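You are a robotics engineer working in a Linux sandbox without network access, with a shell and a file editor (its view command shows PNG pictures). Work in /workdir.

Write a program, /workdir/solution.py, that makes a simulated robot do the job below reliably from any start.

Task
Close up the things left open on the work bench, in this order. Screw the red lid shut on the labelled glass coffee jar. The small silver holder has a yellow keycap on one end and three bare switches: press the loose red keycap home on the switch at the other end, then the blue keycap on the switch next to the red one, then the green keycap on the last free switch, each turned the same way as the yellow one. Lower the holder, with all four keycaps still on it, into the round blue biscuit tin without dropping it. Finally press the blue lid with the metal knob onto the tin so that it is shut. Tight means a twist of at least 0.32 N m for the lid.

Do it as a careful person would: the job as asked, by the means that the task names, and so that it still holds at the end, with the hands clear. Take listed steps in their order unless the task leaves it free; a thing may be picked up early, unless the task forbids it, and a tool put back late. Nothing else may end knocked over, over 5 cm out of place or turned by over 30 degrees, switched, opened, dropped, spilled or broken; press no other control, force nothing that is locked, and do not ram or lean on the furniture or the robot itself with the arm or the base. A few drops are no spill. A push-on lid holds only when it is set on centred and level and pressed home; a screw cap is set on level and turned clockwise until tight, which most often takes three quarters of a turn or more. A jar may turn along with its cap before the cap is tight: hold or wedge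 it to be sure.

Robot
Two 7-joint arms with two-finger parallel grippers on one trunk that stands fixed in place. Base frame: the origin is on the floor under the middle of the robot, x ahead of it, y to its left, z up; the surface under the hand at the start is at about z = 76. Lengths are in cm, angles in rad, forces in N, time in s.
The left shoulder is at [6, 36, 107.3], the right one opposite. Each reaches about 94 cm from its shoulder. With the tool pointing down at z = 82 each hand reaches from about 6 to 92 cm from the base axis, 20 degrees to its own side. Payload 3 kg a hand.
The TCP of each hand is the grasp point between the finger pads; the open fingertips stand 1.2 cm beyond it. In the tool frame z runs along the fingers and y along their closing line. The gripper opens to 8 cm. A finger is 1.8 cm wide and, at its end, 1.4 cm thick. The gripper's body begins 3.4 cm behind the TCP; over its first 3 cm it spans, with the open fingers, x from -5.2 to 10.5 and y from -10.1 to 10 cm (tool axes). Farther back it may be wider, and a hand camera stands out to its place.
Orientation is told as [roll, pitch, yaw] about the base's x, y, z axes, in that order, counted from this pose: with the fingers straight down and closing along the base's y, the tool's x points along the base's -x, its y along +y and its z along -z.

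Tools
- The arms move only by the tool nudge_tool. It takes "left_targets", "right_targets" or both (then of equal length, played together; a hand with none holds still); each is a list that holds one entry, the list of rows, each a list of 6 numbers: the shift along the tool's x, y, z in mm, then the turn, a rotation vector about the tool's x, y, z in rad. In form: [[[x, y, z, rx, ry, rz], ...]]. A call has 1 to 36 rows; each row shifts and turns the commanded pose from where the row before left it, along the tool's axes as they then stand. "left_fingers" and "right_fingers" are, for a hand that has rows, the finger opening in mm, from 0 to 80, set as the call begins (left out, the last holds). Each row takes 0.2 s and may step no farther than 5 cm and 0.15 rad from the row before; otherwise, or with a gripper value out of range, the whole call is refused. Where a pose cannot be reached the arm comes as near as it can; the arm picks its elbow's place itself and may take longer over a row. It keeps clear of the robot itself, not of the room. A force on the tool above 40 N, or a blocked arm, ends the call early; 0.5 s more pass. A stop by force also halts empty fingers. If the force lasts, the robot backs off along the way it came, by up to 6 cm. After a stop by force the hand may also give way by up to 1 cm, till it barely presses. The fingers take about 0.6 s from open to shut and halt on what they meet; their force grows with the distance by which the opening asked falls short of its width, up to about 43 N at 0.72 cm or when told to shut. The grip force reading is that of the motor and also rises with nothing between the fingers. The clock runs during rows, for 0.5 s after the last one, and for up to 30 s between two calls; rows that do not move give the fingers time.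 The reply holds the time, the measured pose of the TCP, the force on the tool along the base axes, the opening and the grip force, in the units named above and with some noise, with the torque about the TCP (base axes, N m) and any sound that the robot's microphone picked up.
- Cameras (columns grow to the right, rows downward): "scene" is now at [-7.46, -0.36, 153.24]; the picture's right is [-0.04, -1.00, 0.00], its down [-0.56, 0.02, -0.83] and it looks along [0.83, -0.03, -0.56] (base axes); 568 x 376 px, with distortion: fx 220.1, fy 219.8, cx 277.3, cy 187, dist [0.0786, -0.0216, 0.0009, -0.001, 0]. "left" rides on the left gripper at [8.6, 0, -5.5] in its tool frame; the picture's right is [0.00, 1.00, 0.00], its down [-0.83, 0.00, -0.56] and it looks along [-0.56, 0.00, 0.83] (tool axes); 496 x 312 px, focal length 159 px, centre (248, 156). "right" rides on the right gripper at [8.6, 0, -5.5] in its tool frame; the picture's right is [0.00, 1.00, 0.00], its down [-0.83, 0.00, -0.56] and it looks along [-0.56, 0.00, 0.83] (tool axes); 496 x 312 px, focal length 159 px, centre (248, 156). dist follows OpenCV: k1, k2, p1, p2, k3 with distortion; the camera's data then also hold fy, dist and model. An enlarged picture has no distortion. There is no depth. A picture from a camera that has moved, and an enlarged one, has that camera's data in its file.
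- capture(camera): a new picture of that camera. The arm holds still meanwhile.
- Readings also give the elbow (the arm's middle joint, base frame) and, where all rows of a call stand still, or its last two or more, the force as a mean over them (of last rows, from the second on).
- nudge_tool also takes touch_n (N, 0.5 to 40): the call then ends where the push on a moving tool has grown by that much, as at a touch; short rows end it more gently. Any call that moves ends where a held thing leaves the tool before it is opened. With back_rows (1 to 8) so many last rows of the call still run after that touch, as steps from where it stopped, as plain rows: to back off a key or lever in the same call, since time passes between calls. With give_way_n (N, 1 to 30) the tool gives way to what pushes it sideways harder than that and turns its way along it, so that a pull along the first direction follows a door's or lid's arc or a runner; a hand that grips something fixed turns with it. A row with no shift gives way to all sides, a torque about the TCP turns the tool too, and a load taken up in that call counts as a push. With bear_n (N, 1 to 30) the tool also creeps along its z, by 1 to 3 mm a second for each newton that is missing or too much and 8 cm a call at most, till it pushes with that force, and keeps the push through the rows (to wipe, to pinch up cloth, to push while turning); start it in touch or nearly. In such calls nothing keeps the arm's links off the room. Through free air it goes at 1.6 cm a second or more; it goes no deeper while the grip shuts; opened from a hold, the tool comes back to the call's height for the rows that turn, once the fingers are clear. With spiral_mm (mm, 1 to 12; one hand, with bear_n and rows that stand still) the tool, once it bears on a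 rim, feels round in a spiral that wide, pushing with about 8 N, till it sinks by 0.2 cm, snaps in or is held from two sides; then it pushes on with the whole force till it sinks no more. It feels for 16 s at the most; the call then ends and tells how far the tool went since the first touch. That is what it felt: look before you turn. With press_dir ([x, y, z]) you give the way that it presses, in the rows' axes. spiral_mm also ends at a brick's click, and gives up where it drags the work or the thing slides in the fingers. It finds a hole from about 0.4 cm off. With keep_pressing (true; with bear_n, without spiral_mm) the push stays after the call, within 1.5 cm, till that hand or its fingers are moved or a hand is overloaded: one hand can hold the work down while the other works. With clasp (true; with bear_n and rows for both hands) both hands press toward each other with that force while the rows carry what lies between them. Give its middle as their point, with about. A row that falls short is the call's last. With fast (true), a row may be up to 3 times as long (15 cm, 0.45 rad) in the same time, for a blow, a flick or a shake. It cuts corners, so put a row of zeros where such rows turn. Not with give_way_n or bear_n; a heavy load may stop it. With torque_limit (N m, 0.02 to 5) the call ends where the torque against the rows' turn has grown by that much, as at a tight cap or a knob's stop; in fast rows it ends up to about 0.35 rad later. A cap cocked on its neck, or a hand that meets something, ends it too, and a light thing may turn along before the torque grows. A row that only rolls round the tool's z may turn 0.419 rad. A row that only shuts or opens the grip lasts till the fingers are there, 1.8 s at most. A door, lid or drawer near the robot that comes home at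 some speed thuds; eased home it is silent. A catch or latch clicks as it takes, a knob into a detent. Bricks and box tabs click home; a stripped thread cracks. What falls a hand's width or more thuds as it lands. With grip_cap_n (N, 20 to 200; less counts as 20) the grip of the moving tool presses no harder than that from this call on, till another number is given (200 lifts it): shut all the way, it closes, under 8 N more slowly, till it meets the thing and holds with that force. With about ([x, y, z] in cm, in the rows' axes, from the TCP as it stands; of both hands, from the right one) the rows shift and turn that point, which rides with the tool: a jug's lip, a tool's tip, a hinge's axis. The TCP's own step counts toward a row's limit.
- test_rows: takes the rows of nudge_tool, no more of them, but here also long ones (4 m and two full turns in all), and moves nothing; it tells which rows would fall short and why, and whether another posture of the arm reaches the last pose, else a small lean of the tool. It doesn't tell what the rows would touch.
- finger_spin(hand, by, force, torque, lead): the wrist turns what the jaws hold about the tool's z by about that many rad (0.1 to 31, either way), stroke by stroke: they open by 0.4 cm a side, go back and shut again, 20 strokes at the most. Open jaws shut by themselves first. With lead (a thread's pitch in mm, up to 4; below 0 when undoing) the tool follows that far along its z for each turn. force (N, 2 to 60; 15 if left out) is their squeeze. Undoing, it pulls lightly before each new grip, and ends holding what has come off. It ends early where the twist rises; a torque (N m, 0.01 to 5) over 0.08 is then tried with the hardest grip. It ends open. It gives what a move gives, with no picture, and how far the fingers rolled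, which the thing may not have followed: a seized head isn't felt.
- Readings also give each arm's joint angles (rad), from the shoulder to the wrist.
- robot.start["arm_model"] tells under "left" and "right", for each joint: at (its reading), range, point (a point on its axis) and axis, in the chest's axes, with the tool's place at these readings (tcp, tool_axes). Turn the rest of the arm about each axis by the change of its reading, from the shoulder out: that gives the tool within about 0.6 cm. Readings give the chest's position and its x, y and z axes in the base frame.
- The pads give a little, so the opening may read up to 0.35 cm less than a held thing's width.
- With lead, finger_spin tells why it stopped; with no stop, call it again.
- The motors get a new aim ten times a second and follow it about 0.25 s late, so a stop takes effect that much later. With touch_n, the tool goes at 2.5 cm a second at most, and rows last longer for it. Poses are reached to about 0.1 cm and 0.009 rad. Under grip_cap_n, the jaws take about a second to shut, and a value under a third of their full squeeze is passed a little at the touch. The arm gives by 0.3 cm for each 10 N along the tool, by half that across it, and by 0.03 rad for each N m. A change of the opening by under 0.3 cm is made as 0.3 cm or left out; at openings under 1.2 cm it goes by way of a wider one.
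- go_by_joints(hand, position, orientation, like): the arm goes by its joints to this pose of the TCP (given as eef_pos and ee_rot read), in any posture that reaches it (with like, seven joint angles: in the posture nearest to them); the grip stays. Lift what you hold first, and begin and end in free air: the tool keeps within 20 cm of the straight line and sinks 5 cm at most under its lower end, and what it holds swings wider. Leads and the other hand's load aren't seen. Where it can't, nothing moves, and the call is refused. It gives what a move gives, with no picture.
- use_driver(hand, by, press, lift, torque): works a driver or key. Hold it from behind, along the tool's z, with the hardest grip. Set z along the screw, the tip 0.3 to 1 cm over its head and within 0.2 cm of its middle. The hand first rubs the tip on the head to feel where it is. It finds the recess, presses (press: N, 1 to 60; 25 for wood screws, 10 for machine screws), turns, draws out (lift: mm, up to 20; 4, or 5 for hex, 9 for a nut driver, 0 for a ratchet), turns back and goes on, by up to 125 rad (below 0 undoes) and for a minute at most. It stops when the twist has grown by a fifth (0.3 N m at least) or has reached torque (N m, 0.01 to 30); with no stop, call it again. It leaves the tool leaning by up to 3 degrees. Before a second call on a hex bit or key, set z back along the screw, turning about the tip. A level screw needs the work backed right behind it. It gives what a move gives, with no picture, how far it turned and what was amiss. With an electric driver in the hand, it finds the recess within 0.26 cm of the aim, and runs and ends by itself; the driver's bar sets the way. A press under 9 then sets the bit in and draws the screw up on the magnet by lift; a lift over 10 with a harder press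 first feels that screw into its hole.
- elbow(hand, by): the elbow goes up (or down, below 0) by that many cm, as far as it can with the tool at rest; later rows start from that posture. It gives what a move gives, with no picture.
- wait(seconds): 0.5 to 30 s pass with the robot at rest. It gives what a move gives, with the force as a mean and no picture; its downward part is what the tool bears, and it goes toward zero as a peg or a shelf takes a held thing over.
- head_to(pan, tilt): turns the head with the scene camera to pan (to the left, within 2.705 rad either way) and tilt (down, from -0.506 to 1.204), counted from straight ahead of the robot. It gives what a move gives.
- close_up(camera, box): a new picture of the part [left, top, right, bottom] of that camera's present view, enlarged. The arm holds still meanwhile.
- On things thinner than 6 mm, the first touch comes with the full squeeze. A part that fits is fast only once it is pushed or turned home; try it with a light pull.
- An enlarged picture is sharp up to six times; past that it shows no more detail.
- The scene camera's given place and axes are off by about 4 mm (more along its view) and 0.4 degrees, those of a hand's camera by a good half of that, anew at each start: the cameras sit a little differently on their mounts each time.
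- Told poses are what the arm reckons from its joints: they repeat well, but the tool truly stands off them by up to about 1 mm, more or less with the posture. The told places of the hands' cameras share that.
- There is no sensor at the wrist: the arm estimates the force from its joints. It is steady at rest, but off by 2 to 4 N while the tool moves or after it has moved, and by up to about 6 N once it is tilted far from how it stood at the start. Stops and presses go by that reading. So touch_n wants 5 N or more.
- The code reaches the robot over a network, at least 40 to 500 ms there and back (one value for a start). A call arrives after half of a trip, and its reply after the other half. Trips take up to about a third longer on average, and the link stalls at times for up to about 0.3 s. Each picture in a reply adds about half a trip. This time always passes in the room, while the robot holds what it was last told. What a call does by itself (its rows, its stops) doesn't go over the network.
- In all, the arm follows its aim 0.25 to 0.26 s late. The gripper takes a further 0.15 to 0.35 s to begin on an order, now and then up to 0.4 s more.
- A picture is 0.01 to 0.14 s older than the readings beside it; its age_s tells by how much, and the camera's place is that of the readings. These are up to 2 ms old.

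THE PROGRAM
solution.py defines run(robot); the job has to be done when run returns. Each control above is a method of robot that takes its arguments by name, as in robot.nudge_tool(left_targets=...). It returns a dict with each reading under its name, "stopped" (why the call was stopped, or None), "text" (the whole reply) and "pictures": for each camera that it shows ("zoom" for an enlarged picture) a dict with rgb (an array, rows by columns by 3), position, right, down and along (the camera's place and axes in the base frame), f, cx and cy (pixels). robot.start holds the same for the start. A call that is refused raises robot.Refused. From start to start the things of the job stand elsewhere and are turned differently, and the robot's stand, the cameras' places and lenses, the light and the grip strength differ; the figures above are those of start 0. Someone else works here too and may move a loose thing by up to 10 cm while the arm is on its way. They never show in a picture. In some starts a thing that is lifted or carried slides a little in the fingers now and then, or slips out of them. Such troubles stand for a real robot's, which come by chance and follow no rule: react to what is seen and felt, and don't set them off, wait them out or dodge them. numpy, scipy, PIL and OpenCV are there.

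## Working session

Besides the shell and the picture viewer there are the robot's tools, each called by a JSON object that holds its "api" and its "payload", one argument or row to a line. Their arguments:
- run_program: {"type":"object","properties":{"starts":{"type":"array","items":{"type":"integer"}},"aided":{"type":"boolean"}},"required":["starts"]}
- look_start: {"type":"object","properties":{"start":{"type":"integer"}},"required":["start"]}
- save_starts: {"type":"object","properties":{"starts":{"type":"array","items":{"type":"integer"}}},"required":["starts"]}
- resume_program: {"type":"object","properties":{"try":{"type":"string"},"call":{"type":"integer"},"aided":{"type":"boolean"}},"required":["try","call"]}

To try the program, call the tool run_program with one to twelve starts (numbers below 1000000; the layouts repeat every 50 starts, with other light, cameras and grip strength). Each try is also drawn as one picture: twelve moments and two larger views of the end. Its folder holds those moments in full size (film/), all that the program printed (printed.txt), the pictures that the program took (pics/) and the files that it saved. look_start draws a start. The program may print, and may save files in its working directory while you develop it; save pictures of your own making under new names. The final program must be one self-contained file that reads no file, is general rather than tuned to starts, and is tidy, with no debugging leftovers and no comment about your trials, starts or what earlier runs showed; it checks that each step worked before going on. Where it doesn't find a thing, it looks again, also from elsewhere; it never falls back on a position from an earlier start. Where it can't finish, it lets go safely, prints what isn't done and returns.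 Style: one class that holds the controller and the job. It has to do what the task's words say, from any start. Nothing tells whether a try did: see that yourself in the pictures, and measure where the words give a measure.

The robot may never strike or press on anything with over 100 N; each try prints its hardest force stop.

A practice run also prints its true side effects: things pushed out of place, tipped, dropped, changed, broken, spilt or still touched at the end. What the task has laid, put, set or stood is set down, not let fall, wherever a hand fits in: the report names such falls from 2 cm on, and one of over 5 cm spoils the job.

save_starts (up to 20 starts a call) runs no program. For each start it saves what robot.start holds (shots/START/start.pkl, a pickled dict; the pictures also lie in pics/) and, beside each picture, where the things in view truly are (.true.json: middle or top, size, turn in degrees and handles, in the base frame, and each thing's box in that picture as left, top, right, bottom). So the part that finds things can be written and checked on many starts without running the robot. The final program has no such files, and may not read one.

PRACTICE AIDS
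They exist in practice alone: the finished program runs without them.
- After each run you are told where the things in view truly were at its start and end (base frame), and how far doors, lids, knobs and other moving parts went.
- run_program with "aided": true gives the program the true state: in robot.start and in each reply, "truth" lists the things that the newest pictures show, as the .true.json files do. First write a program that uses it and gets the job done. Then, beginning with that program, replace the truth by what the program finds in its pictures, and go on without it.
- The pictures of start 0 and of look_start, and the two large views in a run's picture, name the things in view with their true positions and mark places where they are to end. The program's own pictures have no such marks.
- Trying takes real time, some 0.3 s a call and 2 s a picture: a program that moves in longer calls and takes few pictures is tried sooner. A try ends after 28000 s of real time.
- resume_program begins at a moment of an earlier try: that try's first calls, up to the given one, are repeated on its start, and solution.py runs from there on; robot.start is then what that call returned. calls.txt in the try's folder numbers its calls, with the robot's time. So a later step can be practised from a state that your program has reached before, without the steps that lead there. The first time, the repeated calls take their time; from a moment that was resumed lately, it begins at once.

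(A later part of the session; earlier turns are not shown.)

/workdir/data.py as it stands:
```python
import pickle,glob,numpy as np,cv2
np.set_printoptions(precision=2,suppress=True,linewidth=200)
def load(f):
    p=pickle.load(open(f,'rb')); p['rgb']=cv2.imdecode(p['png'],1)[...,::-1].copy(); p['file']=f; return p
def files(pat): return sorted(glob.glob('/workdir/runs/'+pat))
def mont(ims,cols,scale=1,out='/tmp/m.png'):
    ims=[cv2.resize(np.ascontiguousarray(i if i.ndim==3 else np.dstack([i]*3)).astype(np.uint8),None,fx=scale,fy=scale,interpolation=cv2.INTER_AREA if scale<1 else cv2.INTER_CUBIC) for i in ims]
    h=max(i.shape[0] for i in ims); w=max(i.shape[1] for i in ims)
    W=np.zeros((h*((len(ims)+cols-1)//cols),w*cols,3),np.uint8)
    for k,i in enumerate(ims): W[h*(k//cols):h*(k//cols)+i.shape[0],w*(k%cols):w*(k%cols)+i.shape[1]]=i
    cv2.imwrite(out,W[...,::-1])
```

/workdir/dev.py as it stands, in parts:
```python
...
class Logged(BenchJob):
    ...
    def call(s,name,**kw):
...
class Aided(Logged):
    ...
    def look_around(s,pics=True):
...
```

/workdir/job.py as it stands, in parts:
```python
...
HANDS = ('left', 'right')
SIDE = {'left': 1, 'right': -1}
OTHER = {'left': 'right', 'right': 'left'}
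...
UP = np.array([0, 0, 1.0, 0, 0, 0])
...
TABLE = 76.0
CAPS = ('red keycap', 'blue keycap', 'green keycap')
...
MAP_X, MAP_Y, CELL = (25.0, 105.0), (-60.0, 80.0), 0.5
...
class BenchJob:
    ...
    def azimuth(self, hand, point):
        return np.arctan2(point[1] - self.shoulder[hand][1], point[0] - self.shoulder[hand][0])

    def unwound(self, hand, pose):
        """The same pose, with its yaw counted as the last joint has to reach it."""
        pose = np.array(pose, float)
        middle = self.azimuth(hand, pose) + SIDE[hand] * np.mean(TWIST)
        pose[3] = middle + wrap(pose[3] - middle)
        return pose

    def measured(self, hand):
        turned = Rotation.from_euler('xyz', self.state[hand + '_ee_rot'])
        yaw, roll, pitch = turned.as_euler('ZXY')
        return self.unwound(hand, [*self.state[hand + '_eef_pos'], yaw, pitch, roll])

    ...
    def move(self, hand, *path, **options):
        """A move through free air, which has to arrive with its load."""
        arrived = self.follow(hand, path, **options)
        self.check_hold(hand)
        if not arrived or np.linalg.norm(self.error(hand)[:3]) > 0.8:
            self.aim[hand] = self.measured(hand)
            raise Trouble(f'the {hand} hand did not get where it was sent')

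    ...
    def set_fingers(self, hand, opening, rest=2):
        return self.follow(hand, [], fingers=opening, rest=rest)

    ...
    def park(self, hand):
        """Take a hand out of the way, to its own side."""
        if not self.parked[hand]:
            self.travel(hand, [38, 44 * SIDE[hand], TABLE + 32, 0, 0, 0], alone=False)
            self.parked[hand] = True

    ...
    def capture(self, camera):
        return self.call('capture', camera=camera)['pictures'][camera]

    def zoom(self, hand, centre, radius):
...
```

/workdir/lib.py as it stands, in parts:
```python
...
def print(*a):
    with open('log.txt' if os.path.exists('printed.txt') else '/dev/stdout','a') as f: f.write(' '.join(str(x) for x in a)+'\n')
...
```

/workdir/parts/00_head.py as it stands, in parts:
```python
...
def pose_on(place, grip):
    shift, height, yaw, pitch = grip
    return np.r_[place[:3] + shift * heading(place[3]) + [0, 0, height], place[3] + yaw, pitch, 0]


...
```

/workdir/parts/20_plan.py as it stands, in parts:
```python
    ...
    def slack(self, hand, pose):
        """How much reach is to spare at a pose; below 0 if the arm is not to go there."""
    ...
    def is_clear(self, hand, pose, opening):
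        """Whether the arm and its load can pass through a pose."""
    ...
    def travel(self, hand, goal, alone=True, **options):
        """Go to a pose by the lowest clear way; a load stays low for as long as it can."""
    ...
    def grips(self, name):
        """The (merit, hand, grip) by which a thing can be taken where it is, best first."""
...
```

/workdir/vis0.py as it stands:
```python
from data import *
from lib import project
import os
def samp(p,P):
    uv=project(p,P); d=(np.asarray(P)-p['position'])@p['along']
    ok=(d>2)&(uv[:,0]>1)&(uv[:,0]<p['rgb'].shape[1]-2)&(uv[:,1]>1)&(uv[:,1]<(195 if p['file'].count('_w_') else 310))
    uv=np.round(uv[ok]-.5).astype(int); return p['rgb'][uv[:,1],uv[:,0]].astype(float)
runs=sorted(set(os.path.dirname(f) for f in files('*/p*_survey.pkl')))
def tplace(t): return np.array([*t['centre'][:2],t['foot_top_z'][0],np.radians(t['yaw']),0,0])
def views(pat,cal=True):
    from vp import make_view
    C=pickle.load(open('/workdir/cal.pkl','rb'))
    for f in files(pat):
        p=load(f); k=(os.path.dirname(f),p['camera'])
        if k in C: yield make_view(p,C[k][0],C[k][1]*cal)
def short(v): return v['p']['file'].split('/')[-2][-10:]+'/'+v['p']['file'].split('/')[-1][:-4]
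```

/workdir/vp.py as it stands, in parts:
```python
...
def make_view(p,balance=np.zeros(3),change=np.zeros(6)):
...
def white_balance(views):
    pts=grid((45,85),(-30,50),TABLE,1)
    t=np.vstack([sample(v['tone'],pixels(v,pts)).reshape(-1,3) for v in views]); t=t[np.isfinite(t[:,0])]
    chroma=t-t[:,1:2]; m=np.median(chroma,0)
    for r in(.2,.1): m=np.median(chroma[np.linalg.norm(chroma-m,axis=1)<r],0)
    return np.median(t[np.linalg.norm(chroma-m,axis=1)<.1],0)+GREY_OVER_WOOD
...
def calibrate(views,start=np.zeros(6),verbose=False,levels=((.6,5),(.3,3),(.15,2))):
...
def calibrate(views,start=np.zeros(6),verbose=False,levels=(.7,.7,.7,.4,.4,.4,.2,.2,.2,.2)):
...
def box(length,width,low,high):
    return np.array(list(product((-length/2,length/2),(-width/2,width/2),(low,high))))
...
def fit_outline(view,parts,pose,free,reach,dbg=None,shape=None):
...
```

View /tmp/m.png

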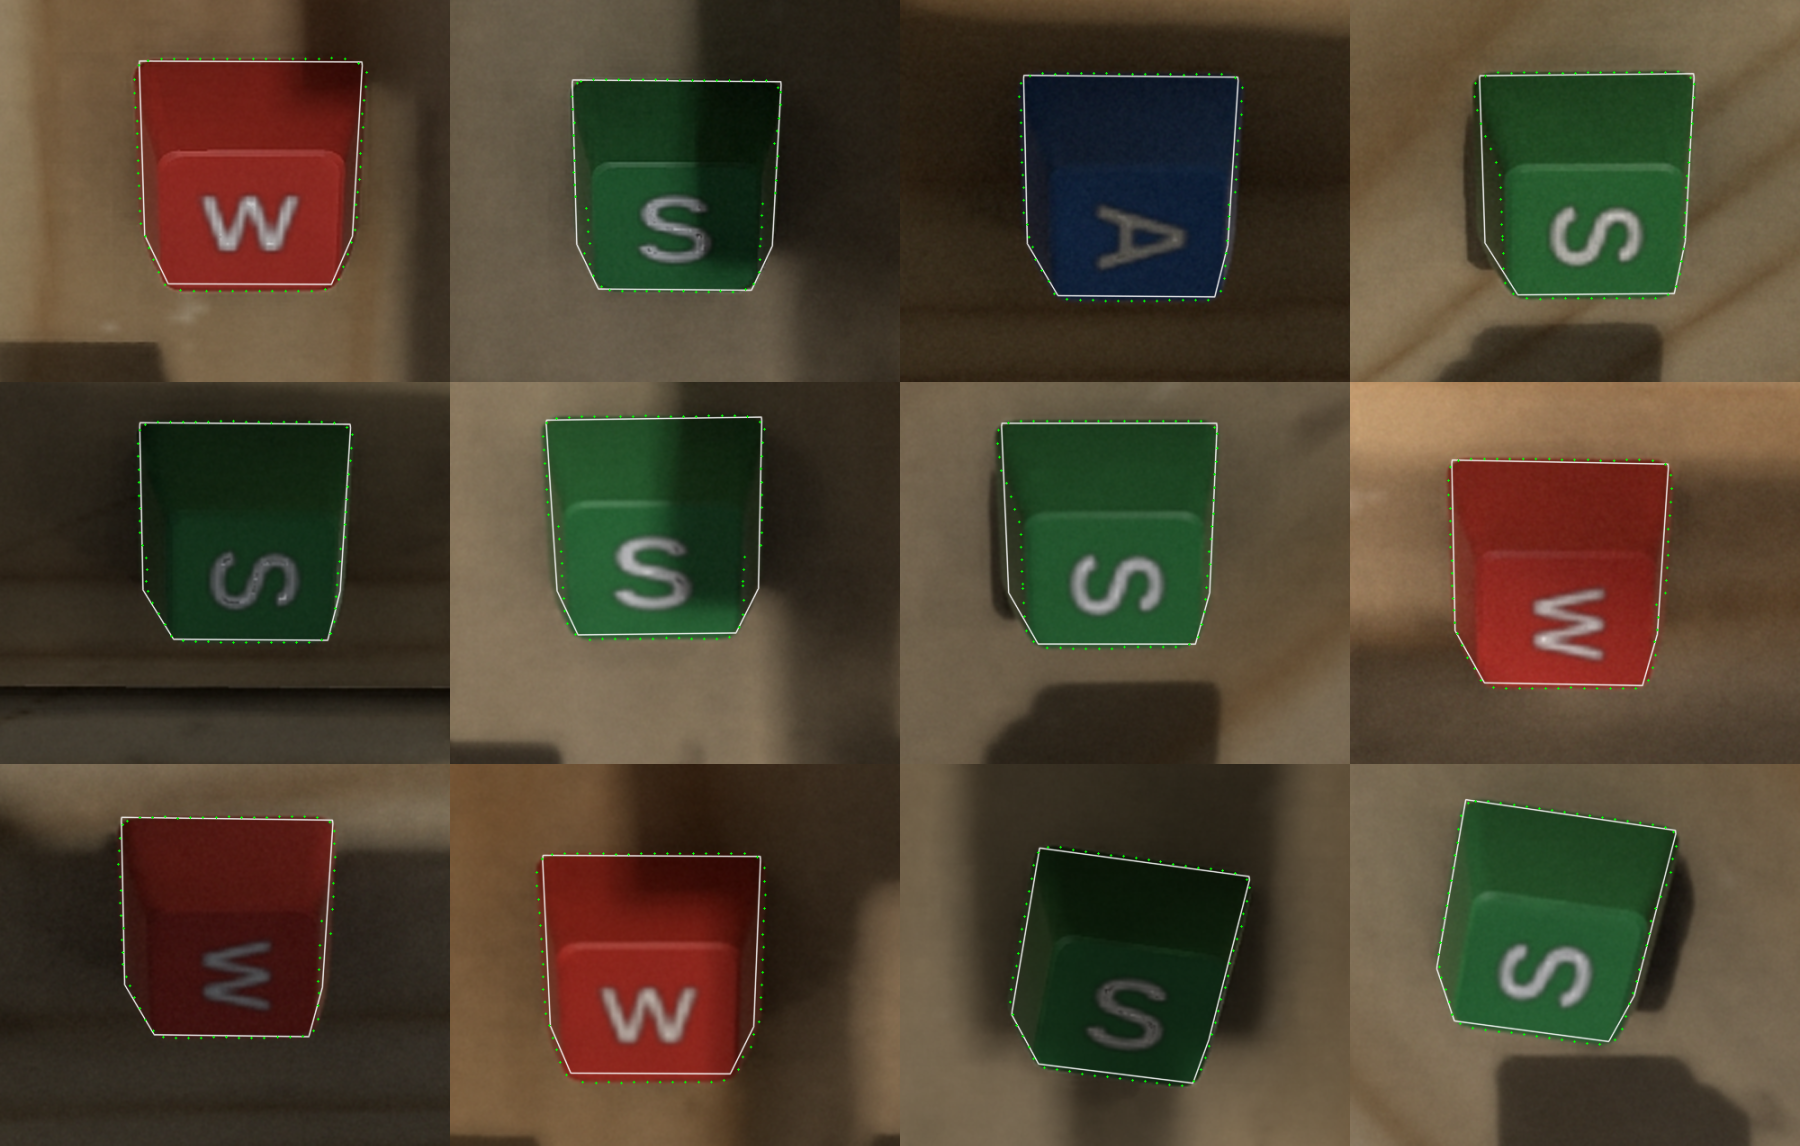

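```bash
cd /workdir && cat > lab2.py <<'E'
import dev
from dev import *
class Lab(Aided):
    def shot(s,h,tag):
        s.tag=tag; return s.capture(h)
    def run(s):
        s.clutter=np.full((160,280),99.); s.look_around(False)
        X,Y=np.meshgrid(np.arange(160)*CELL+MAP_X[0],np.arange(280)*CELL+MAP_Y[0],indexing='ij')
        t=s.true['cell tester']; s.clutter=np.hypot(X-t['centre'][0],Y-t['centre'][1])-7; s.table_edge=X-38
        for h in HANDS:
            side=SIDE[h]
            near, far = ((56, 17), (54, 40)) if h == 'left' else ((58, -4), (56, -22))
            s.park(OTHER[h])
            for k,((x, y), z, yaw) in enumerate(((far, 30, 0),(far, 30, 2.7),(near, 24, 2.9),(near, 24, 1.45),(near, 24, 0),(near,24,-1.45))):
                s.move(h, np.array([x, y, TABLE + z, -side * yaw, 0, 0]), rest=1)
                if k==4: s.shot(h,'early')
                s.call('wait',seconds=.5)
                s.shot(h,'survey')
            c=s.places['blue keycap']
            best=None
            for dx,dy in sorted(product(range(-16,13,2),range(-20,25,2)),key=lambda d:np.hypot(*d)):
                poses=[s.unwound(h,[c[0]+dx-3,c[1]+dy-6,TABLE+6,s.azimuth(h,c)+side*a,0,0]) for a in np.linspace(1.7,-3.1,10)]
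                if all(s.is_clear(h,p,80) and s.slack(h,p)>0 for p in poses): best=poses; break
            for p in best[::3]:
                s.travel(h,p); s.call('wait',seconds=.5); s.shot(h,'low')
            s.set_fingers(h,17,rest=5); s.tag='fingers'; s.zoom(h,s.measured(h)[:3],2.0); s.set_fingers(h,28)
            for cap in CAPS:
                done=[]
                for m,hh,g in s.grips(cap):
                    if hh==h and abs(np.sin(2*g[2]))<.01 and len(done)<3:
                        try: s.travel(h,pose_on(s.places[cap],g)+4.5*UP)
                        except Trouble: continue
                        done.append(g); s.call('wait',seconds=.5); s.tag=cap; s.zoom(h,s.places[cap][:3]+[0,0,.5],2)
            s.set_fingers(h,80)
E
cat > solution.py <<'E'
import sys; sys.path.insert(0,'/workdir')
def run(robot):
    import lab2
    lab2.Lab(robot).run()
E
cat sol_aided.py
```

```text
import sys; sys.path.insert(0,'/workdir')
import dev
def run(robot): dev.Aided(robot).run()
```

{"api": "run_program", "payload": {
  "starts": [1,9,12,13,14,15,16,17],
  "aided": true
}}

```text
start 1: the program ran to its end; ended at 153 s after 94 calls; force stops 0; side effects: none; picture: runs/031_start1/film.png
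truly, at the start (base frame, cm): coffee jar middle [54.3, 52.3, 84.1], turned -140.0 degrees; keycap holder middle [68.3, 6.3, 77.0], turned -161.0 degrees; biscuit tin middle [70.0, -17.0, 80.2], turned -90.0 degrees; lid middle [49.0, 24.0, 77.3], turned -90.0 degrees; blue keycap middle [61.0, 20.0, 76.5], turned 0.0 degrees; lid middle [50.5, -6.0, 77.7], turned -90.0 degrees; red keycap middle [69.0, 20.0, 76.5], turned 0.0 degrees; cell tester middle [75.0, 34.0, 77.8], turned -90.0 degrees; yellow keycap middle [64.6, 5.0, 78.5], turned -161.0 degrees; green keycap middle [69.0, 0.0, 76.5], turned 0.0 degrees; charger switch middle [77.0, 46.6, 78.9], turned to 10.0 degrees (shut 10.0, open -10.0); spare direction pad middle [58.1, -47.1, 80.3], slid to -0.0 (shut 0.0, open 0.2); spare blue thumb stick middle [57.2, -49.0, 81.1], turned to 0.0 degrees (shut 0.0, open 22.0)
truly, at the end (base frame, cm): coffee jar middle [54.3, 52.3, 84.1], turned -140.0 degrees; keycap holder middle [68.3, 6.3, 77.0], turned -161.0 degrees; biscuit tin middle [70.0, -17.0, 80.2], turned -90.0 degrees; blue keycap middle [61.0, 20.0, 76.5], turned 0.0 degrees; yellow keycap middle [64.6, 5.0, 78.5], turned -161.0 degrees; red keycap middle [69.0, 20.0, 76.5], turned 0.0 degrees; lid middle [49.0, 24.0, 77.3], turned -90.0 degrees; green keycap middle [69.0, 0.0, 76.5], turned 0.0 degrees; lid middle [50.5, -6.0, 77.7], turned -90.0 degrees; cell tester middle [75.0, 34.0, 77.8], turned -90.0 degrees; rechargeable cell middle [91.6, 31.0, 76.9], turned 7.0 degrees; rechargeable cell middle [91.2, 33.9, 76.9], turned 7.0 degrees; cell tray middle [91.0, 35.5, 76.5], turned -83.0 degrees; rechargeable cell middle [90.9, 36.8, 76.9], turned 7.0 degrees; rechargeable cell middle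 [90.5, 39.7, 76.9], turned 7.0 degrees; spare mainboard middle [100.0, 11.0, 77.6], turned -90.0 degrees
truly, parts that move: charger switch turns from 10 (shut) to -10 (open) degrees: 10 at the start, 10 to 10 on the way, 10 at the end; spare direction pad slides from 0 (shut) to 2 (open) mm: -0 at the start, -0 to -0 on the way, -0 at the end; spare blue thumb stick turns from 0 (shut) to 22 (open) degrees: 0 at the start, 0 to 0 on the way, 0 at the end; spare orange thumb stick turns from 0 (shut) to 22 (open) degrees: 0 at the start, 0 to 0 on the way, 0 at the end; kitchen scale tare button slides from 0 (shut) to 2 (open) mm: -0 at the start, -0 to -0 on the way, -0 at the end; test button slides from 0 (shut) to 2 (open) mm: -0 at the start, -0 to -0 on the way, -0 at the end; spare back bumper slides from 0 (shut) to 1 (open) mm: -0 at the start, -0 to -0 on the way, -0 at the end; spare next bumper slides from 0 (shut) to 1 (open) mm: -0 at the start, -0 to -0 on the way, -0 at the end

start 9: the program ran to its end; ended at 161 s after 102 calls; force stops 0; side effects: none; picture: runs/031_start9/film.png
truly, at the start (base frame, cm): coffee jar middle [63.4, 38.5, 84.1], turned 48.0 degrees; keycap holder middle [69.1, 3.8, 77.0], turned 20.0 degrees; biscuit tin middle [70.0, -27.0, 80.2], turned -90.0 degrees; lid middle [49.0, 14.0, 77.3], turned -90.0 degrees; blue keycap middle [61.0, 10.0, 76.5], turned 0.0 degrees; red keycap middle [69.0, 10.0, 76.5], turned 0.0 degrees; lid middle [50.5, -16.0, 77.7], turned -90.0 degrees; cell tester middle [75.0, 24.0, 77.8], turned -90.0 degrees; yellow keycap middle [72.8, 5.1, 78.5], turned 20.0 degrees; charger switch middle [77.0, 36.6, 78.9], turned to 10.0 degrees (shut 10.0, open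 -10.0); green keycap middle [69.0, -10.0, 76.5], turned 0.0 degrees
truly, at the end (base frame, cm): coffee jar middle [63.4, 38.5, 84.1], turned 48.0 degrees; keycap holder middle [69.1, 3.8, 77.0], turned 20.0 degrees; biscuit tin middle [70.0, -27.0, 80.2], turned -90.0 degrees; green keycap middle [69.0, -10.0, 76.5], turned 0.0 degrees; yellow keycap middle [72.8, 5.1, 78.5], turned 20.0 degrees; lid middle [50.5, -16.0, 77.7], turned -90.0 degrees; red keycap middle [69.0, 10.0, 76.5], turned 0.0 degrees; blue keycap middle [61.0, 10.0, 76.5], turned 0.0 degrees; ramekin middle [94.0, -20.5, 78.3], turned -90.0 degrees; lid middle [49.0, 14.0, 77.3], turned -90.0 degrees; controller dock middle [89.0, -36.0, 78.1], turned -90.0 degrees; spare mainboard middle [100.0, 1.0, 77.6], turned -90.0 degrees; antistatic mat middle [100.7, 1.5, 76.1], turned -90.0 degrees; cell tester middle [75.0, 24.0, 77.8], turned -90.0 degrees; rechargeable cell middle [91.6, 21.0, 76.9], turned 7.0 degrees; paint brush middle [101.2, 13.2, 77.0], turned 0.0 degrees
truly, parts that move: charger switch turns from 10 (shut) to -10 (open) degrees: 10 at the start, 10 to 10 on the way, 10 at the end; spare blue thumb stick turns from 0 (shut) to 22 (open) degrees: 0 at the start, 0 to 0 on the way, 0 at the end; spare direction pad slides from 0 (shut) to 2 (open) mm: -0 at the start, -0 to -0 on the way, -0 at the end; spare back bumper slides from 0 (shut) to 1 (open) mm: -0 at the start, -0 to -0 on the way, -0 at the end; spare orange thumb stick turns from 0 (shut) to 22 (open) degrees: 0 at the start, 0 to 0 on the way, 0 at the end; test button slides from 0 (shut) to 2 (open) mm: -0 at the start, -0 to -0 on the way, -0 at the end; tester bay spring slides from 0 (shut) to 3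 (open) mm: -0 at the start, -0 to -0 on the way, -0 at the end

start 12: the program ran to its end; ended at 173 s after 108 calls; force stops 0; side effects: none; picture: runs/031_start12/film.png
truly, at the start (base frame, cm): coffee jar middle [57.5, 27.9, 84.1], turned 160.0 degrees; keycap holder middle [66.8, 3.3, 77.0], turned -5.0 degrees; biscuit tin middle [65.0, -27.0, 80.2], turned -90.0 degrees; lid middle [45.5, -16.0, 77.7], turned -90.0 degrees; microfibre cloth middle [90.9, 27.4, 127.0], its own corners [[77.4, 44.3, 122.8], [77.9, 12.1, 122.3], [106.2, 11.1, 127.4], [106.4, 43.5, 127.3]], 94% lying open; lid middle [44.0, 14.0, 77.3], turned -90.0 degrees; spare direction pad middle [53.1, -57.1, 80.3], slid to -0.0 (shut 0.0, open 0.2); spare blue thumb stick middle [52.2, -59.0, 81.1], turned to 0.0 degrees (shut 0.0, open 22.0); blue keycap middle [56.0, 10.0, 76.5], turned 0.0 degrees; cell tester middle [70.0, 24.0, 77.8], turned -90.0 degrees; red keycap middle [64.0, 10.0, 76.5], turned 0.0 degrees; green keycap middle [64.0, -10.0, 76.5], turned 0.0 degrees; charger switch middle [72.0, 36.6, 78.9], turned to 10.0 degrees (shut 10.0, open -10.0); game controller middle [50.9, -62.0, 78.2], turned -90.0 degrees; spare orange thumb stick middle [52.2, -64.7, 81.1], turned to 0.0 degrees (shut 0.0, open 22.0)
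truly, at the end (base frame, cm): coffee jar middle [57.5, 27.9, 84.1], turned 160.0 degrees; keycap holder middle [66.8, 3.3, 77.0], turned -5.0 degrees; biscuit tin middle [65.0, -27.0, 80.2], turned -90.0 degrees; green keycap middle [64.0, -10.0, 76.5], turned 0.0 degrees; lid middle [45.5, -16.0, 77.7], turned -90.0 degrees; red keycap middle [64.0, 10.0, 76.5], turned 0.0 degrees; blue keycap middle [56.0, 10.0, 76.5], turned 0.0 degrees; ramekin middle [89.0, -20.5, 78.3], turned -90.0 degrees; lid middle [44.0, 14.0, 77.3], turned -90.0 degrees; controller dock middle [84.0, -36.0, 78.1], turned -90.0 degrees; spare mainboard middle [95.0, 1.0, 77.6], turned -90.0 degrees; antistatic mat middle [95.7, 1.5, 76.1], turned -90.0 degrees; cell tester middle [70.0, 24.0, 77.8], turned -90.0 degrees; rechargeable cell middle [86.6, 21.0, 76.9], turned 7.0 degrees; paint brush middle [96.2, 13.2, 77.0], turned 0.0 degrees; rechargeable cell middle [86.2, 23.9, 76.9], turned 7.0 degrees
truly, parts that move: spare direction pad slides from 0 (shut) to 2 (open) mm: -0 at the start, -0 to -0 on the way, -0 at the end; spare blue thumb stick turns from 0 (shut) to 22 (open) degrees: 0 at the start, 0 to 0 on the way, 0 at the end; charger switch turns from 10 (shut) to -10 (open) degrees: 10 at the start, 10 to 10 on the way, 10 at the end; spare orange thumb stick turns from 0 (shut) to 22 (open) degrees: 0 at the start, 0 to 0 on the way, 0 at the end; kitchen scale tare button slides from 0 (shut) to 2 (open) mm: -0 at the start, -0 to -0 on the way, -0 at the end; test button slides from 0 (shut) to 2 (open) mm: -0 at the start, -0 to -0 on the way, -0 at the end; tester bay spring slides from 0 (shut) to 3 (open) mm: -0 at the start, -0 to -0 on the way, -0 at the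 end; spare back bumper slides from 0 (shut) to 1 (open) mm: -0 at the start, -0 to -0 on the way, -0 at the end

start 13: the program ran to its end; ended at 150 s after 94 calls; force stops 0; side effects: none; picture: runs/031_start13/film.png
truly, at the start (base frame, cm): coffee jar middle [46.0, 35.8, 84.1], turned -40.0 degrees; keycap holder middle [69.6, 11.9, 77.0], turned -139.0 degrees; biscuit tin middle [70.0, -17.0, 80.2], turned -90.0 degrees; lid middle [49.0, 24.0, 77.3], turned -90.0 degrees; notebook middle [98.8, -19.1, 127.6], turned -93.0 degrees; blue keycap middle [61.0, 20.0, 76.5], turned 0.0 degrees; red keycap middle [69.0, 20.0, 76.5], turned 0.0 degrees; yellow keycap middle [66.7, 9.3, 78.5], turned -139.0 degrees; test button middle [75.0, 36.2, 78.1], slid to -0.0 (shut 0.0, open 0.2); cell tester middle [75.0, 34.0, 77.8], turned -90.0 degrees; spare direction pad middle [58.1, -47.1, 80.3], slid to -0.0 (shut 0.0, open 0.2); lid middle [50.5, -6.0, 77.7], turned -90.0 degrees; spare back bumper middle [60.5, -48.0, 79.8], slid to -0.0 (shut 0.0, open 0.1); spare blue thumb stick middle [57.2, -48.9, 81.1], turned to 0.0 degrees (shut 0.0, open 22.0); green keycap middle [69.0, 0.0, 76.5], turned 0.0 degrees; controller dock middle [89.0, -26.0, 78.1], turned -90.0 degrees
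truly, at the end (base frame, cm): coffee jar middle [46.0, 35.8, 84.1], turned -40.0 degrees; keycap holder middle [69.6, 11.9, 77.0], turned -139.0 degrees; biscuit tin middle [70.0, -17.0, 80.2], turned -90.0 degrees; blue keycap middle [61.0, 20.0, 76.5], turned 0.0 degrees; yellow keycap middle [66.7, 9.3, 78.5], turned -139.0 degrees; red keycap middle [69.0, 20.0, 76.5], turned 0.0 degrees; lid middle [49.0, 24.0, 77.3], turned -90.0 degrees; green keycap middle [69.0, 0.0, 76.5], turned 0.0 degrees; lid middle [50.5, -6.0, 77.7], turned -90.0 degrees; cell tester middle [75.0, 34.0, 77.8], turned -90.0 degrees; rechargeable cell middle [91.6, 31.0, 76.9], turned 7.0 degrees; rechargeable cell middle [91.2, 33.9, 76.9], turned 7.0 degrees; cell tray middle [91.0, 35.5, 76.5], turned -83.0 degrees; rechargeable cell middle [90.9, 36.9, 76.9], turned 7.0 degrees; rechargeable cell middle [90.5, 39.7, 76.9], turned 7.0 degrees; spare mainboard middle [100.0, 11.0, 77.6], turned -90.0 degrees
truly, parts that move: test button slides from 0 (shut) to 2 (open) mm: -0 at the start, -0 to -0 on the way, -0 at the end; spare direction pad slides from 0 (shut) to 2 (open) mm: -0 at the start, -0 to -0 on the way, -0 at the end; spare back bumper slides from 0 (shut) to 1 (open) mm: -0 at the start, -0 to -0 on the way, -0 at the end; spare blue thumb stick turns from 0 (shut) to 22 (open) degrees: 0 at the start, 0 to 0 on the way, 0 at the end; spare orange thumb stick turns from 0 (shut) to 22 (open) degrees: 0 at the start, 0 to 0 on the way, 0 at the end; spare brake trigger slides from 0 (shut) to 4 (open) mm: -0 at the start, -0 to -0 on the way, -0 at the end; spare next bumper slides from 0 (shut) to 1 (open) mm: -0 at the start, -0 to -0 on the way, -0 at the end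; charger switch turns from 10 (shut) to -10 (open) degrees: 10 at the start, 10 to 10 on the way, 10 at the end

start 14: the program ran to its end; ended at 140 s after 88 calls; force stops 0; side effects: none; picture: runs/031_start14/film.png
truly, at the start (base frame, cm): coffee jar middle [78.8, 21.4, 84.1], turned 106.0 degrees; keycap holder middle [71.7, 7.4, 77.0], turned -153.0 degrees; biscuit tin middle [70.0, -17.0, 80.2], turned -90.0 degrees; lid middle [49.0, 24.0, 77.3], turned -90.0 degrees; blue keycap middle [61.0, 20.0, 76.5], turned 0.0 degrees; red keycap middle [69.0, 20.0, 76.5], turned 0.0 degrees; test button middle [75.0, 36.2, 78.1], slid to -0.0 (shut 0.0, open 0.2); cell tester middle [75.0, 34.0, 77.8], turned -90.0 degrees; yellow keycap middle [68.2, 5.6, 78.5], turned -153.0 degrees; lid middle [50.5, -6.0, 77.7], turned -90.0 degrees; charger switch middle [77.0, 46.6, 78.9], turned to 10.0 degrees (shut 10.0, open -10.0); green keycap middle [69.0, 0.0, 76.5], turned 0.0 degrees; microfibre cloth middle [95.9, 37.4, 127.0], its own corners [[82.4, 54.3, 122.8], [82.9, 22.1, 122.3], [111.2, 21.2, 127.4], [111.4, 53.5, 127.3]], 94% lying open; notebook middle [98.8, -19.1, 127.6], turned -93.0 degrees; spare direction pad middle [58.1, -47.1, 80.3], slid to -0.0 (shut 0.0, open 0.2); rechargeable cell middle [91.6, 31.0, 76.9], turned 7.0 degrees
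truly, at the end (base frame, cm): coffee jar middle [78.8, 21.4, 84.1], turned 106.0 degrees; keycap holder middle [71.7, 7.4, 77.0], turned -153.0 degrees; biscuit tin middle [70.0, -17.0, 80.2], turned -90.0 degrees; blue keycap middle [61.0, 20.0, 76.5], turned 0.0 degrees; yellow keycap middle [68.2, 5.6, 78.5], turned -153.0 degrees; red keycap middle [69.0, 20.0, 76.5], turned 0.0 degrees; lid middle [49.0, 24.0, 77.3], turned -90.0 degrees; green keycap middle [69.0, 0.0, 76.5], turned 0.0 degrees; lid middle [50.5, -6.0, 77.7], turned -90.0 degrees; cell tester middle [75.0, 34.0, 77.8], turned -90.0 degrees; rechargeable cell middle [91.6, 31.0, 76.9], turned 7.0 degrees; rechargeable cell middle [91.2, 33.9, 76.9], turned 7.0 degrees; cell tray middle [91.0, 35.5, 76.5], turned -83.0 degrees; rechargeable cell middle [90.9, 36.9, 76.9], turned 7.0 degrees; rechargeable cell middle [90.5, 39.7, 76.9], turned 7.0 degrees; spare mainboard middle [100.0, 11.0, 77.6], turned -90.0 degrees
truly, parts that move: test button slides from 0 (shut) to 2 (open) mm: -0 at the start, -0 to -0 on the way, -0 at the end; charger switch turns from 10 (shut) to -10 (open) degrees: 10 at the start, 10 to 10 on the way, 10 at the end; spare direction pad slides from 0 (shut) to 2 (open) mm: -0 at the start, -0 to -0 on the way, -0 at the end; spare blue thumb stick turns from 0 (shut) to 22 (open) degrees: 0 at the start, 0 to 0 on the way, 0 at the end; spare orange thumb stick turns from 0 (shut) to 22 (open) degrees: 0 at the start, 0 to 0 on the way, 0 at the end; spare back bumper slides from 0 (shut) to 1 (open) mm: -0 at the start, -0 to -0 on the way, -0 at the end; kitchen scale tare button slides from 0 (shut) to 2 (open) mm: -0 at the start, -0 to -0 on the way, -0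 at the end; spare next bumper slides from 0 (shut) to 1 (open) mm: -0 at the start, -0 to -0 on the way, -0 at the end

start 15: the program crashed; ended at 0 s after 0 calls; force stops 0; side effects: none; picture: runs/031_start15/film.png
truly, at the start (base frame, cm): coffee jar middle [58.5, 22.2, 84.1], turned 102.0 degrees; keycap holder middle [72.9, 2.5, 77.0], turned -7.0 degrees; biscuit tin middle [70.0, -22.0, 80.2], turned -90.0 degrees; spare direction pad middle [58.1, -52.1, 80.3], slid to -0.0 (shut 0.0, open 0.2); spare blue thumb stick middle [57.2, -54.0, 81.1], turned to 0.0 degrees (shut 0.0, open 22.0); lid middle [49.0, 19.0, 77.3], turned -90.0 degrees; blue keycap middle [61.0, 15.0, 76.5], turned 0.0 degrees; spare orange thumb stick middle [57.2, -59.7, 81.1], turned to 0.0 degrees (shut 0.0, open 22.0); game controller middle [55.9, -57.0, 78.2], turned -90.0 degrees; lid middle [50.5, -11.0, 77.7], turned -90.0 degrees; notebook middle [98.8, -24.1, 127.6], turned -93.0 degrees; kitchen scale tare button middle [68.4, -57.5, 77.9], slid to -0.0 (shut 0.0, open 0.2); red keycap middle [69.0, 15.0, 76.5], turned 0.0 degrees; kitchen scale middle [77.0, -52.0, 76.9], turned -90.0 degrees
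truly, at the end (base frame, cm): coffee jar middle [58.5, 22.2, 84.1], turned 102.0 degrees; keycap holder middle [72.9, 2.5, 77.0], turned -7.0 degrees; biscuit tin middle [70.0, -22.0, 80.2], turned -90.0 degrees; spare direction pad middle [58.1, -52.1, 80.3], slid to -0.0 (shut 0.0, open 0.2); spare blue thumb stick middle [57.2, -54.0, 81.1], turned to 0.0 degrees (shut 0.0, open 22.0); lid middle [49.0, 19.0, 77.3], turned -90.0 degrees; blue keycap middle [61.0, 15.0, 76.5], turned 0.0 degrees; spare orange thumb stick middle [57.2, -59.7, 81.1], turned to 0.0 degrees (shut 0.0, open 22.0); game controller middle [55.9, -57.0, 78.2], turned -90.0 degrees; lid middle [50.5, -11.0, 77.7], turned -90.0 degrees; notebook middle [98.8, -24.1, 127.6], turned -93.0 degrees; kitchen scale tare button middle [68.4, -57.5, 77.9], slid to -0.0 (shut 0.0, open 0.2); red keycap middle [69.0, 15.0, 76.5], turned 0.0 degrees; kitchen scale middle [77.0, -52.0, 76.9], turned -90.0 degrees
truly, parts that move: spare direction pad slides from 0 (shut) to 2 (open) mm: -0 at the start, -0 to -0 on the way, -0 at the end; spare blue thumb stick turns from 0 (shut) to 22 (open) degrees: 0 at the start, 0 to 0 on the way, 0 at the end; spare orange thumb stick turns from 0 (shut) to 22 (open) degrees: 0 at the start, 0 to 0 on the way, 0 at the end; kitchen scale tare button slides from 0 (shut) to 2 (open) mm: -0 at the start, -0 to -0 on the way, -0 at the end
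Traceback (most recent call last):
  File "solution.py", line 4, in run
    lab2.Lab(robot).run()
    ~~~~~~~~~~~~~~~~~~~^^
  File "/workdir/lab2.py", line 7, in run
    s.clutter=np.full((160,280),99.); s.look_around(False)
                                      ~~~~~~~~~~~~~^^^^^^^
  File "/workdir/dev.py", line 78, in look_around
    s.places[n]=s.true_place(n)
                ~~~~~~~~~~~~^^^
  File "/workdir/dev.py", line 55, in true_place
    t=s.true[name]
      ~~~~~~^^^^^^
KeyError: 'green keycap'

start 16: the program ran to its end; ended at 188 s after 110 calls; force stops 0; side effects: none; picture: runs/031_start16/film.png
truly, at the start (base frame, cm): coffee jar middle [50.7, 41.5, 84.1], turned -30.0 degrees; keycap holder middle [69.5, 8.3, 77.0], turned -98.0 degrees; biscuit tin middle [65.0, -27.0, 80.2], turned -90.0 degrees; notebook middle [93.8, -29.1, 127.6], turned -93.0 degrees; lid middle [44.0, 14.0, 77.3], turned -90.0 degrees; test button middle [70.0, 26.2, 78.1], slid to -0.0 (shut 0.0, open 0.2); blue keycap middle [56.0, 10.0, 76.5], turned 0.0 degrees; cell tester middle [70.0, 24.0, 77.8], turned -90.0 degrees; red keycap middle [64.0, 10.0, 76.5], turned 0.0 degrees; green keycap middle [64.0, -10.0, 76.5], turned 0.0 degrees; charger switch middle [72.0, 36.6, 78.9], turned to 10.0 degrees (shut 10.0, open -10.0); yellow keycap middle [69.0, 4.4, 78.5], turned -98.0 degrees; microfibre cloth middle [90.9, 27.4, 127.0], its own corners [[77.4, 44.3, 122.8], [77.9, 12.1, 122.3], [106.2, 11.1, 127.4], [106.4, 43.5, 127.3]], 94% lying open; lid middle [45.5, -16.0, 77.7], turned -90.0 degrees; power bank box middle [87.8, -0.6, 136.5], turned -69.0 degrees; spray bottle trigger middle [102.5, -18.9, 98.5], turned to -0.0 degrees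 (shut 0.0, open 20.0)
truly, at the end (base frame, cm): coffee jar middle [50.7, 41.5, 84.1], turned -30.0 degrees; keycap holder middle [69.5, 8.3, 77.0], turned -98.0 degrees; biscuit tin middle [65.0, -27.0, 80.2], turned -90.0 degrees; green keycap middle [64.0, -10.0, 76.5], turned 0.0 degrees; yellow keycap middle [69.0, 4.4, 78.5], turned -98.0 degrees; lid middle [45.5, -16.0, 77.7], turned -90.0 degrees; red keycap middle [64.0, 10.0, 76.5], turned 0.0 degrees; blue keycap middle [56.0, 10.0, 76.5], turned 0.0 degrees; ramekin middle [89.0, -20.5, 78.3], turned -90.0 degrees; lid middle [44.0, 14.0, 77.3], turned -90.0 degrees; controller dock middle [84.0, -36.0, 78.1], turned -90.0 degrees; spare mainboard middle [95.0, 1.0, 77.6], turned -90.0 degrees; antistatic mat middle [95.7, 1.5, 76.1], turned -90.0 degrees; cell tester middle [70.0, 24.0, 77.8], turned -90.0 degrees; rechargeable cell middle [86.6, 21.0, 76.9], turned 7.0 degrees; paint brush middle [96.2, 13.2, 77.0], turned 0.0 degrees
truly, parts that move: test button slides from 0 (shut) to 2 (open) mm: -0 at the start, -0 to -0 on the way, -0 at the end; charger switch turns from 10 (shut) to -10 (open) degrees: 10 at the start, 10 to 10 on the way, 10 at the end; spray bottle trigger turns from 0 (shut) to 20 (open) degrees: -0 at the start, -0 to -0 on the way, -0 at the end; spare blue thumb stick turns from 0 (shut) to 22 (open) degrees: 0 at the start, 0 to 0 on the way, 0 at the end; spare direction pad slides from 0 (shut) to 2 (open) mm: -0 at the start, -0 to -0 on the way, -0 at the end; spare back bumper slides from 0 (shut) to 1 (open) mm: -0 at the start, -0 to -0 on the way, -0 at the end; spare orange thumb stick turns from 0 (shut) to 22 (open) degrees: 0 at the start, 0 to 0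 on the way, 0 at the end; spare brake trigger slides from 0 (shut) to 4 (open) mm: -0 at the start, -0 to -0 on the way, -0 at the end

start 17: the program ran to its end; ended at 187 s after 104 calls; force stops 0; side effects: none; picture: runs/031_start17/film.png
truly, at the start (base frame, cm): coffee jar middle [68.7, 37.6, 84.1], turned 10.0 degrees; keycap holder middle [76.1, 1.4, 77.0], turned -113.0 degrees; biscuit tin middle [75.0, -27.0, 80.2], turned -90.0 degrees; lid middle [54.0, 14.0, 77.3], turned -90.0 degrees; lid middle [55.5, -16.0, 77.7], turned -90.0 degrees; blue keycap middle [66.0, 10.0, 76.5], turned 0.0 degrees; red keycap middle [74.0, 10.0, 76.5], turned 0.0 degrees; cell tester middle [80.0, 24.0, 77.8], turned -90.0 degrees; spare direction pad middle [63.1, -57.1, 80.3], slid to -0.0 (shut 0.0, open 0.2); green keycap middle [74.0, -10.0, 76.5], turned 0.0 degrees; spare blue thumb stick middle [62.2, -59.0, 81.1], turned to 0.0 degrees (shut 0.0, open 22.0); charger switch middle [82.0, 36.6, 78.9], turned to 10.0 degrees (shut 10.0, open -10.0); yellow keycap middle [74.6, -2.2, 78.5], turned -113.0 degrees
truly, at the end (base frame, cm): coffee jar middle [68.7, 37.6, 84.1], turned 10.0 degrees; keycap holder middle [76.1, 1.4, 77.0], turned -113.0 degrees; biscuit tin middle [75.0, -27.0, 80.2], turned -90.0 degrees; green keycap middle [74.0, -10.0, 76.5], turned 0.0 degrees; yellow keycap middle [74.6, -2.2, 78.5], turned -113.0 degrees; lid middle [55.5, -16.0, 77.7], turned -90.0 degrees; red keycap middle [74.0, 10.0, 76.5], turned 0.0 degrees; blue keycap middle [66.0, 10.0, 76.5], turned 0.0 degrees; ramekin middle [99.0, -20.5, 78.3], turned -90.0 degrees; lid middle [54.0, 14.0, 77.3], turned -90.0 degrees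; controller dock middle [94.0, -36.0, 78.1], turned -90.0 degrees; spare mainboard middle [105.0, 1.0, 77.6], turned -90.0 degrees; antistatic mat middle [105.7, 1.5, 76.1], turned -90.0 degrees; cell tester middle [80.0, 24.0, 77.8], turned -90.0 degrees; paint brush middle [106.2, 13.2, 77.0], turned 0.0 degrees; spray bottle middle [112.5, -22.5, 89.5], turned -90.0 degrees
truly, parts that move: spare direction pad slides from 0 (shut) to 2 (open) mm: -0 at the start, -0 to -0 on the way, -0 at the end; spare blue thumb stick turns from 0 (shut) to 22 (open) degrees: 0 at the start, 0 to 0 on the way, 0 at the end; charger switch turns from 10 (shut) to -10 (open) degrees: 10 at the start, 10 to 10 on the way, 10 at the end; spare orange thumb stick turns from 0 (shut) to 22 (open) degrees: 0 at the start, 0 to 0 on the way, 0 at the end; test button slides from 0 (shut) to 2 (open) mm: -0 at the start, -0 to -0 on the way, -0 at the end; tester bay spring slides from 0 (shut) to 3 (open) mm: -0 at the start, -0 to -0 on the way, -0 at the end
```

```bash
cd /workdir && cat > ev.py <<'E'
from vis0 import *
from vp import *
import sys
CAP=np.vstack([box(1.74,1.74,0,0.05),box(1.3,1.3,.94,.97)+[0,.06,0]])
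R=[r for r in runs if '031_' in r]
def evalcal(name,get):
    E=[]
    for r in R:
      for h in HANDS:
        ps=[load(f) for f in sorted(glob.glob(r+f'/p*_{h}_w_survey.pkl'))]; lows=[load(f) for f in sorted(glob.glob(r+f'/p*_{h}_w_low.pkl'))]
        bal=white_balance([make_view(p) for p in ps]); vs=[make_view(p,bal) for p in ps]; ls=[make_view(p,bal) for p in lows]
        c=get(vs,ls); es=[]
        for f in sorted(glob.glob(r+f'/p*_{h}_z_*keycap.pkl')):
            v=make_view(load(f),bal,c); n=v['p']['tag']; q=np.r_[v['p']['places'][n],0,0]
            pose,qual,m=fit_outline(v,[(CAP,n.split()[0])],q,(0,1,3),.6)
            e=v['R'].T@(pose-q)[:3]; es.append([*e[:2],pose[3]-q[3],*(pose-q)[:2]])
        es=np.array(es).reshape(-1,5); E.append(es)
        if name[0]=='!': print(r[-8:],h,len(ls),c,len(es),'mean',es.mean(0)[:3],'sd',es.std(0)[:2],'base sd',es.std(0)[3:])
    A=np.vstack(E); print(name,'mean',A.mean(0)[:3],'sd',A.std(0)[:3],'max',abs(A).max(0)[:3])
if __name__=='__main__':
    evalcal('none',lambda a,b:np.zeros(6))
    evalcal('high',lambda a,b:calibrate(a))
    evalcal('!all',lambda a,b:calibrate(a+b))
E
python ev.py 2>&1 | grep -v Warn
python - <<'E'
from vis0 import *
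for r in [r for r in runs if '031_' in r][:4]:
    for f in sorted(glob.glob(r+'/p*_w_early.pkl')):
        n=int(os.path.basename(f)[1:4]); a=load(f); b=load(glob.glob(r+'/p%03d_*'%(n+2))[0])
        M=np.eye(2,3,dtype=np.float32); cc,M=cv2.findTransformECC(a['rgb'][:190].mean(2).astype(np.float32),b['rgb'][:190].mean(2).astype(np.float32),M,cv2.MOTION_EUCLIDEAN)
        print(a['position']-b['position'],(a['along']-b['along'])*1000,'mrad; image shift px',M[:,2]+(M[:,:2]-np.eye(2))@[248,100],'rot mrad %.1f'%(M[0,1]*1000))
E
```

```text
  if name[0]=='!': print(r[-8:],h,len(ls),c,len(es),'mean',es.mean(0)[:3],'sd',es.std(0)[:2],'base sd',es.std(0)[3:])
  ret = um.true_divide(
  ret = _var(a, axis=axis, dtype=dtype, out=out, ddof=ddof,
  arrmean = um.true_divide(arrmean, div, out=arrmean,
  ret = um.true_divide(
none mean [ 0.02  -0.016  0.004] sd [0.202 0.158 0.017] max [0.371 0.37  0.055]
high mean [ 0.021  0.013 -0.002] sd [0.093 0.07  0.016] max [0.215 0.191 0.061]
1_start1 left 4 [-0.144 -0.121 -0.509  0.094 -0.005 -0.123] 7 mean [0.015 0.002 0.004] sd [0.037 0.045] base sd [0.024 0.03 ]
1_start1 right 4 [-0.021  0.119 -0.305 -0.008 -0.069 -0.012] 0 mean [nan nan nan] sd [nan nan] base sd [nan nan]
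_start12 left 4 [ 0.073 -0.085 -0.322 -0.008  0.063 -0.042] 6 mean [ 0.013  0.009 -0.002] sd [0.04  0.034] base sd [0.012 0.014]
_start12 right 4 [ 0.128  0.13  -0.464  0.026 -0.045  0.028] 5 mean [-0.024  0.03   0.002] sd [0.056 0.047] base sd [0.027 0.012]
_start13 left 4 [ 0.292 -0.169 -0.105 -0.033 -0.009  0.116] 7 mean [0.049 0.031 0.002] sd [0.083 0.072] base sd [0.02  0.011]
_start13 right 4 [-0.001 -0.023 -0.481  0.041  0.004  0.067] 0 mean [nan nan nan] sd [nan nan] base sd [nan nan]
_start14 left 4 [ 0.158 -0.124 -0.21   0.066  0.002 -0.048] 5 mean [-0.048  0.002  0.001] sd [0.057 0.077] base sd [0.009 0.018]
_start14 right 4 [-0.018 -0.019 -0.539 -0.099 -0.004 -0.051] 0 mean [nan nan nan] sd [nan nan] base sd [nan nan]
_start16 left 4 [-0.071  0.053 -0.255 -0.045  0.044  0.034] 6 mean [-0.045  0.034 -0.004] sd [0.108 0.137] base sd [0.013 0.016]
_start16 right 4 [-0.052  0.174  0.414  0.048 -0.06   0.091] 6 mean [-0.005  0.004 -0.003] sd [0.042 0.025] base sd [0.007 0.021]
_start17 left 4 [-0.11   0.19   0.221 -0.015 -0.023  0.092] 6 mean [ 0.03  -0.007 -0.   ] sd [0.06  0.044] base sd [0.024 0.014]
_start17 right 4 [-0.108  0.216  0.005  0.004 -0.098 -0.01 ] 4 mean [-0.002 -0.004 -0.005] sd [0.096 0.081] base sd [0.013 0.017]
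1_start9 left 4 [ 0.188 -0.179  0.175 -0.038  0.006  0.062] 5 mean [ 0.012  0.024 -0.004] sd [0.087 0.08 ] base sd [0.014 0.018]
1_start9 right 4 [ 0.024  0.226  0.044 -0.016 -0.005 -0.016] 4 mean [0.014 0.002 0.   ] sd [0.009 0.006] base sd [0.013 0.011]
!all mean [ 0.002  0.012 -0.   ] sd [0.073 0.07  0.008] max [0.177 0.184 0.029]
[ 0.   -0.01  0.01] [0.  0.5 0.1] mrad; image shift px [0.047 0.005] rot mrad 0.8
[0.01 0.01 0.  ] [ 0.1 -0.4  0. ] mrad; image shift px [-0.078  0.035] rot mrad -0.7
[ 0.   -0.01  0.  ] [0.1 0.6 0.1] mrad; image shift px [0.032 0.026] rot mrad 0.9
[ 0.    0.01 -0.01] [ 0.  -0.6 -0.1] mrad; image shift px [-0.083 -0.031] rot mrad -1.2
[ 0.   -0.01  0.  ] [-0.1  0.6 -0.1] mrad; image shift px [ 0.07  -0.037] rot mrad 0.9
[0.   0.01 0.  ] [ 0.1 -0.3  0. ] mrad; image shift px [-0.021  0.027] rot mrad -0.7
[0. 0. 0.] [0.  0.4 0. ] mrad; image shift px [0.05  0.028] rot mrad 1.0
[0.   0.02 0.  ] [ 0.1 -0.4  0. ] mrad; image shift px [-0.082 -0.028] rot mrad -1.1
```

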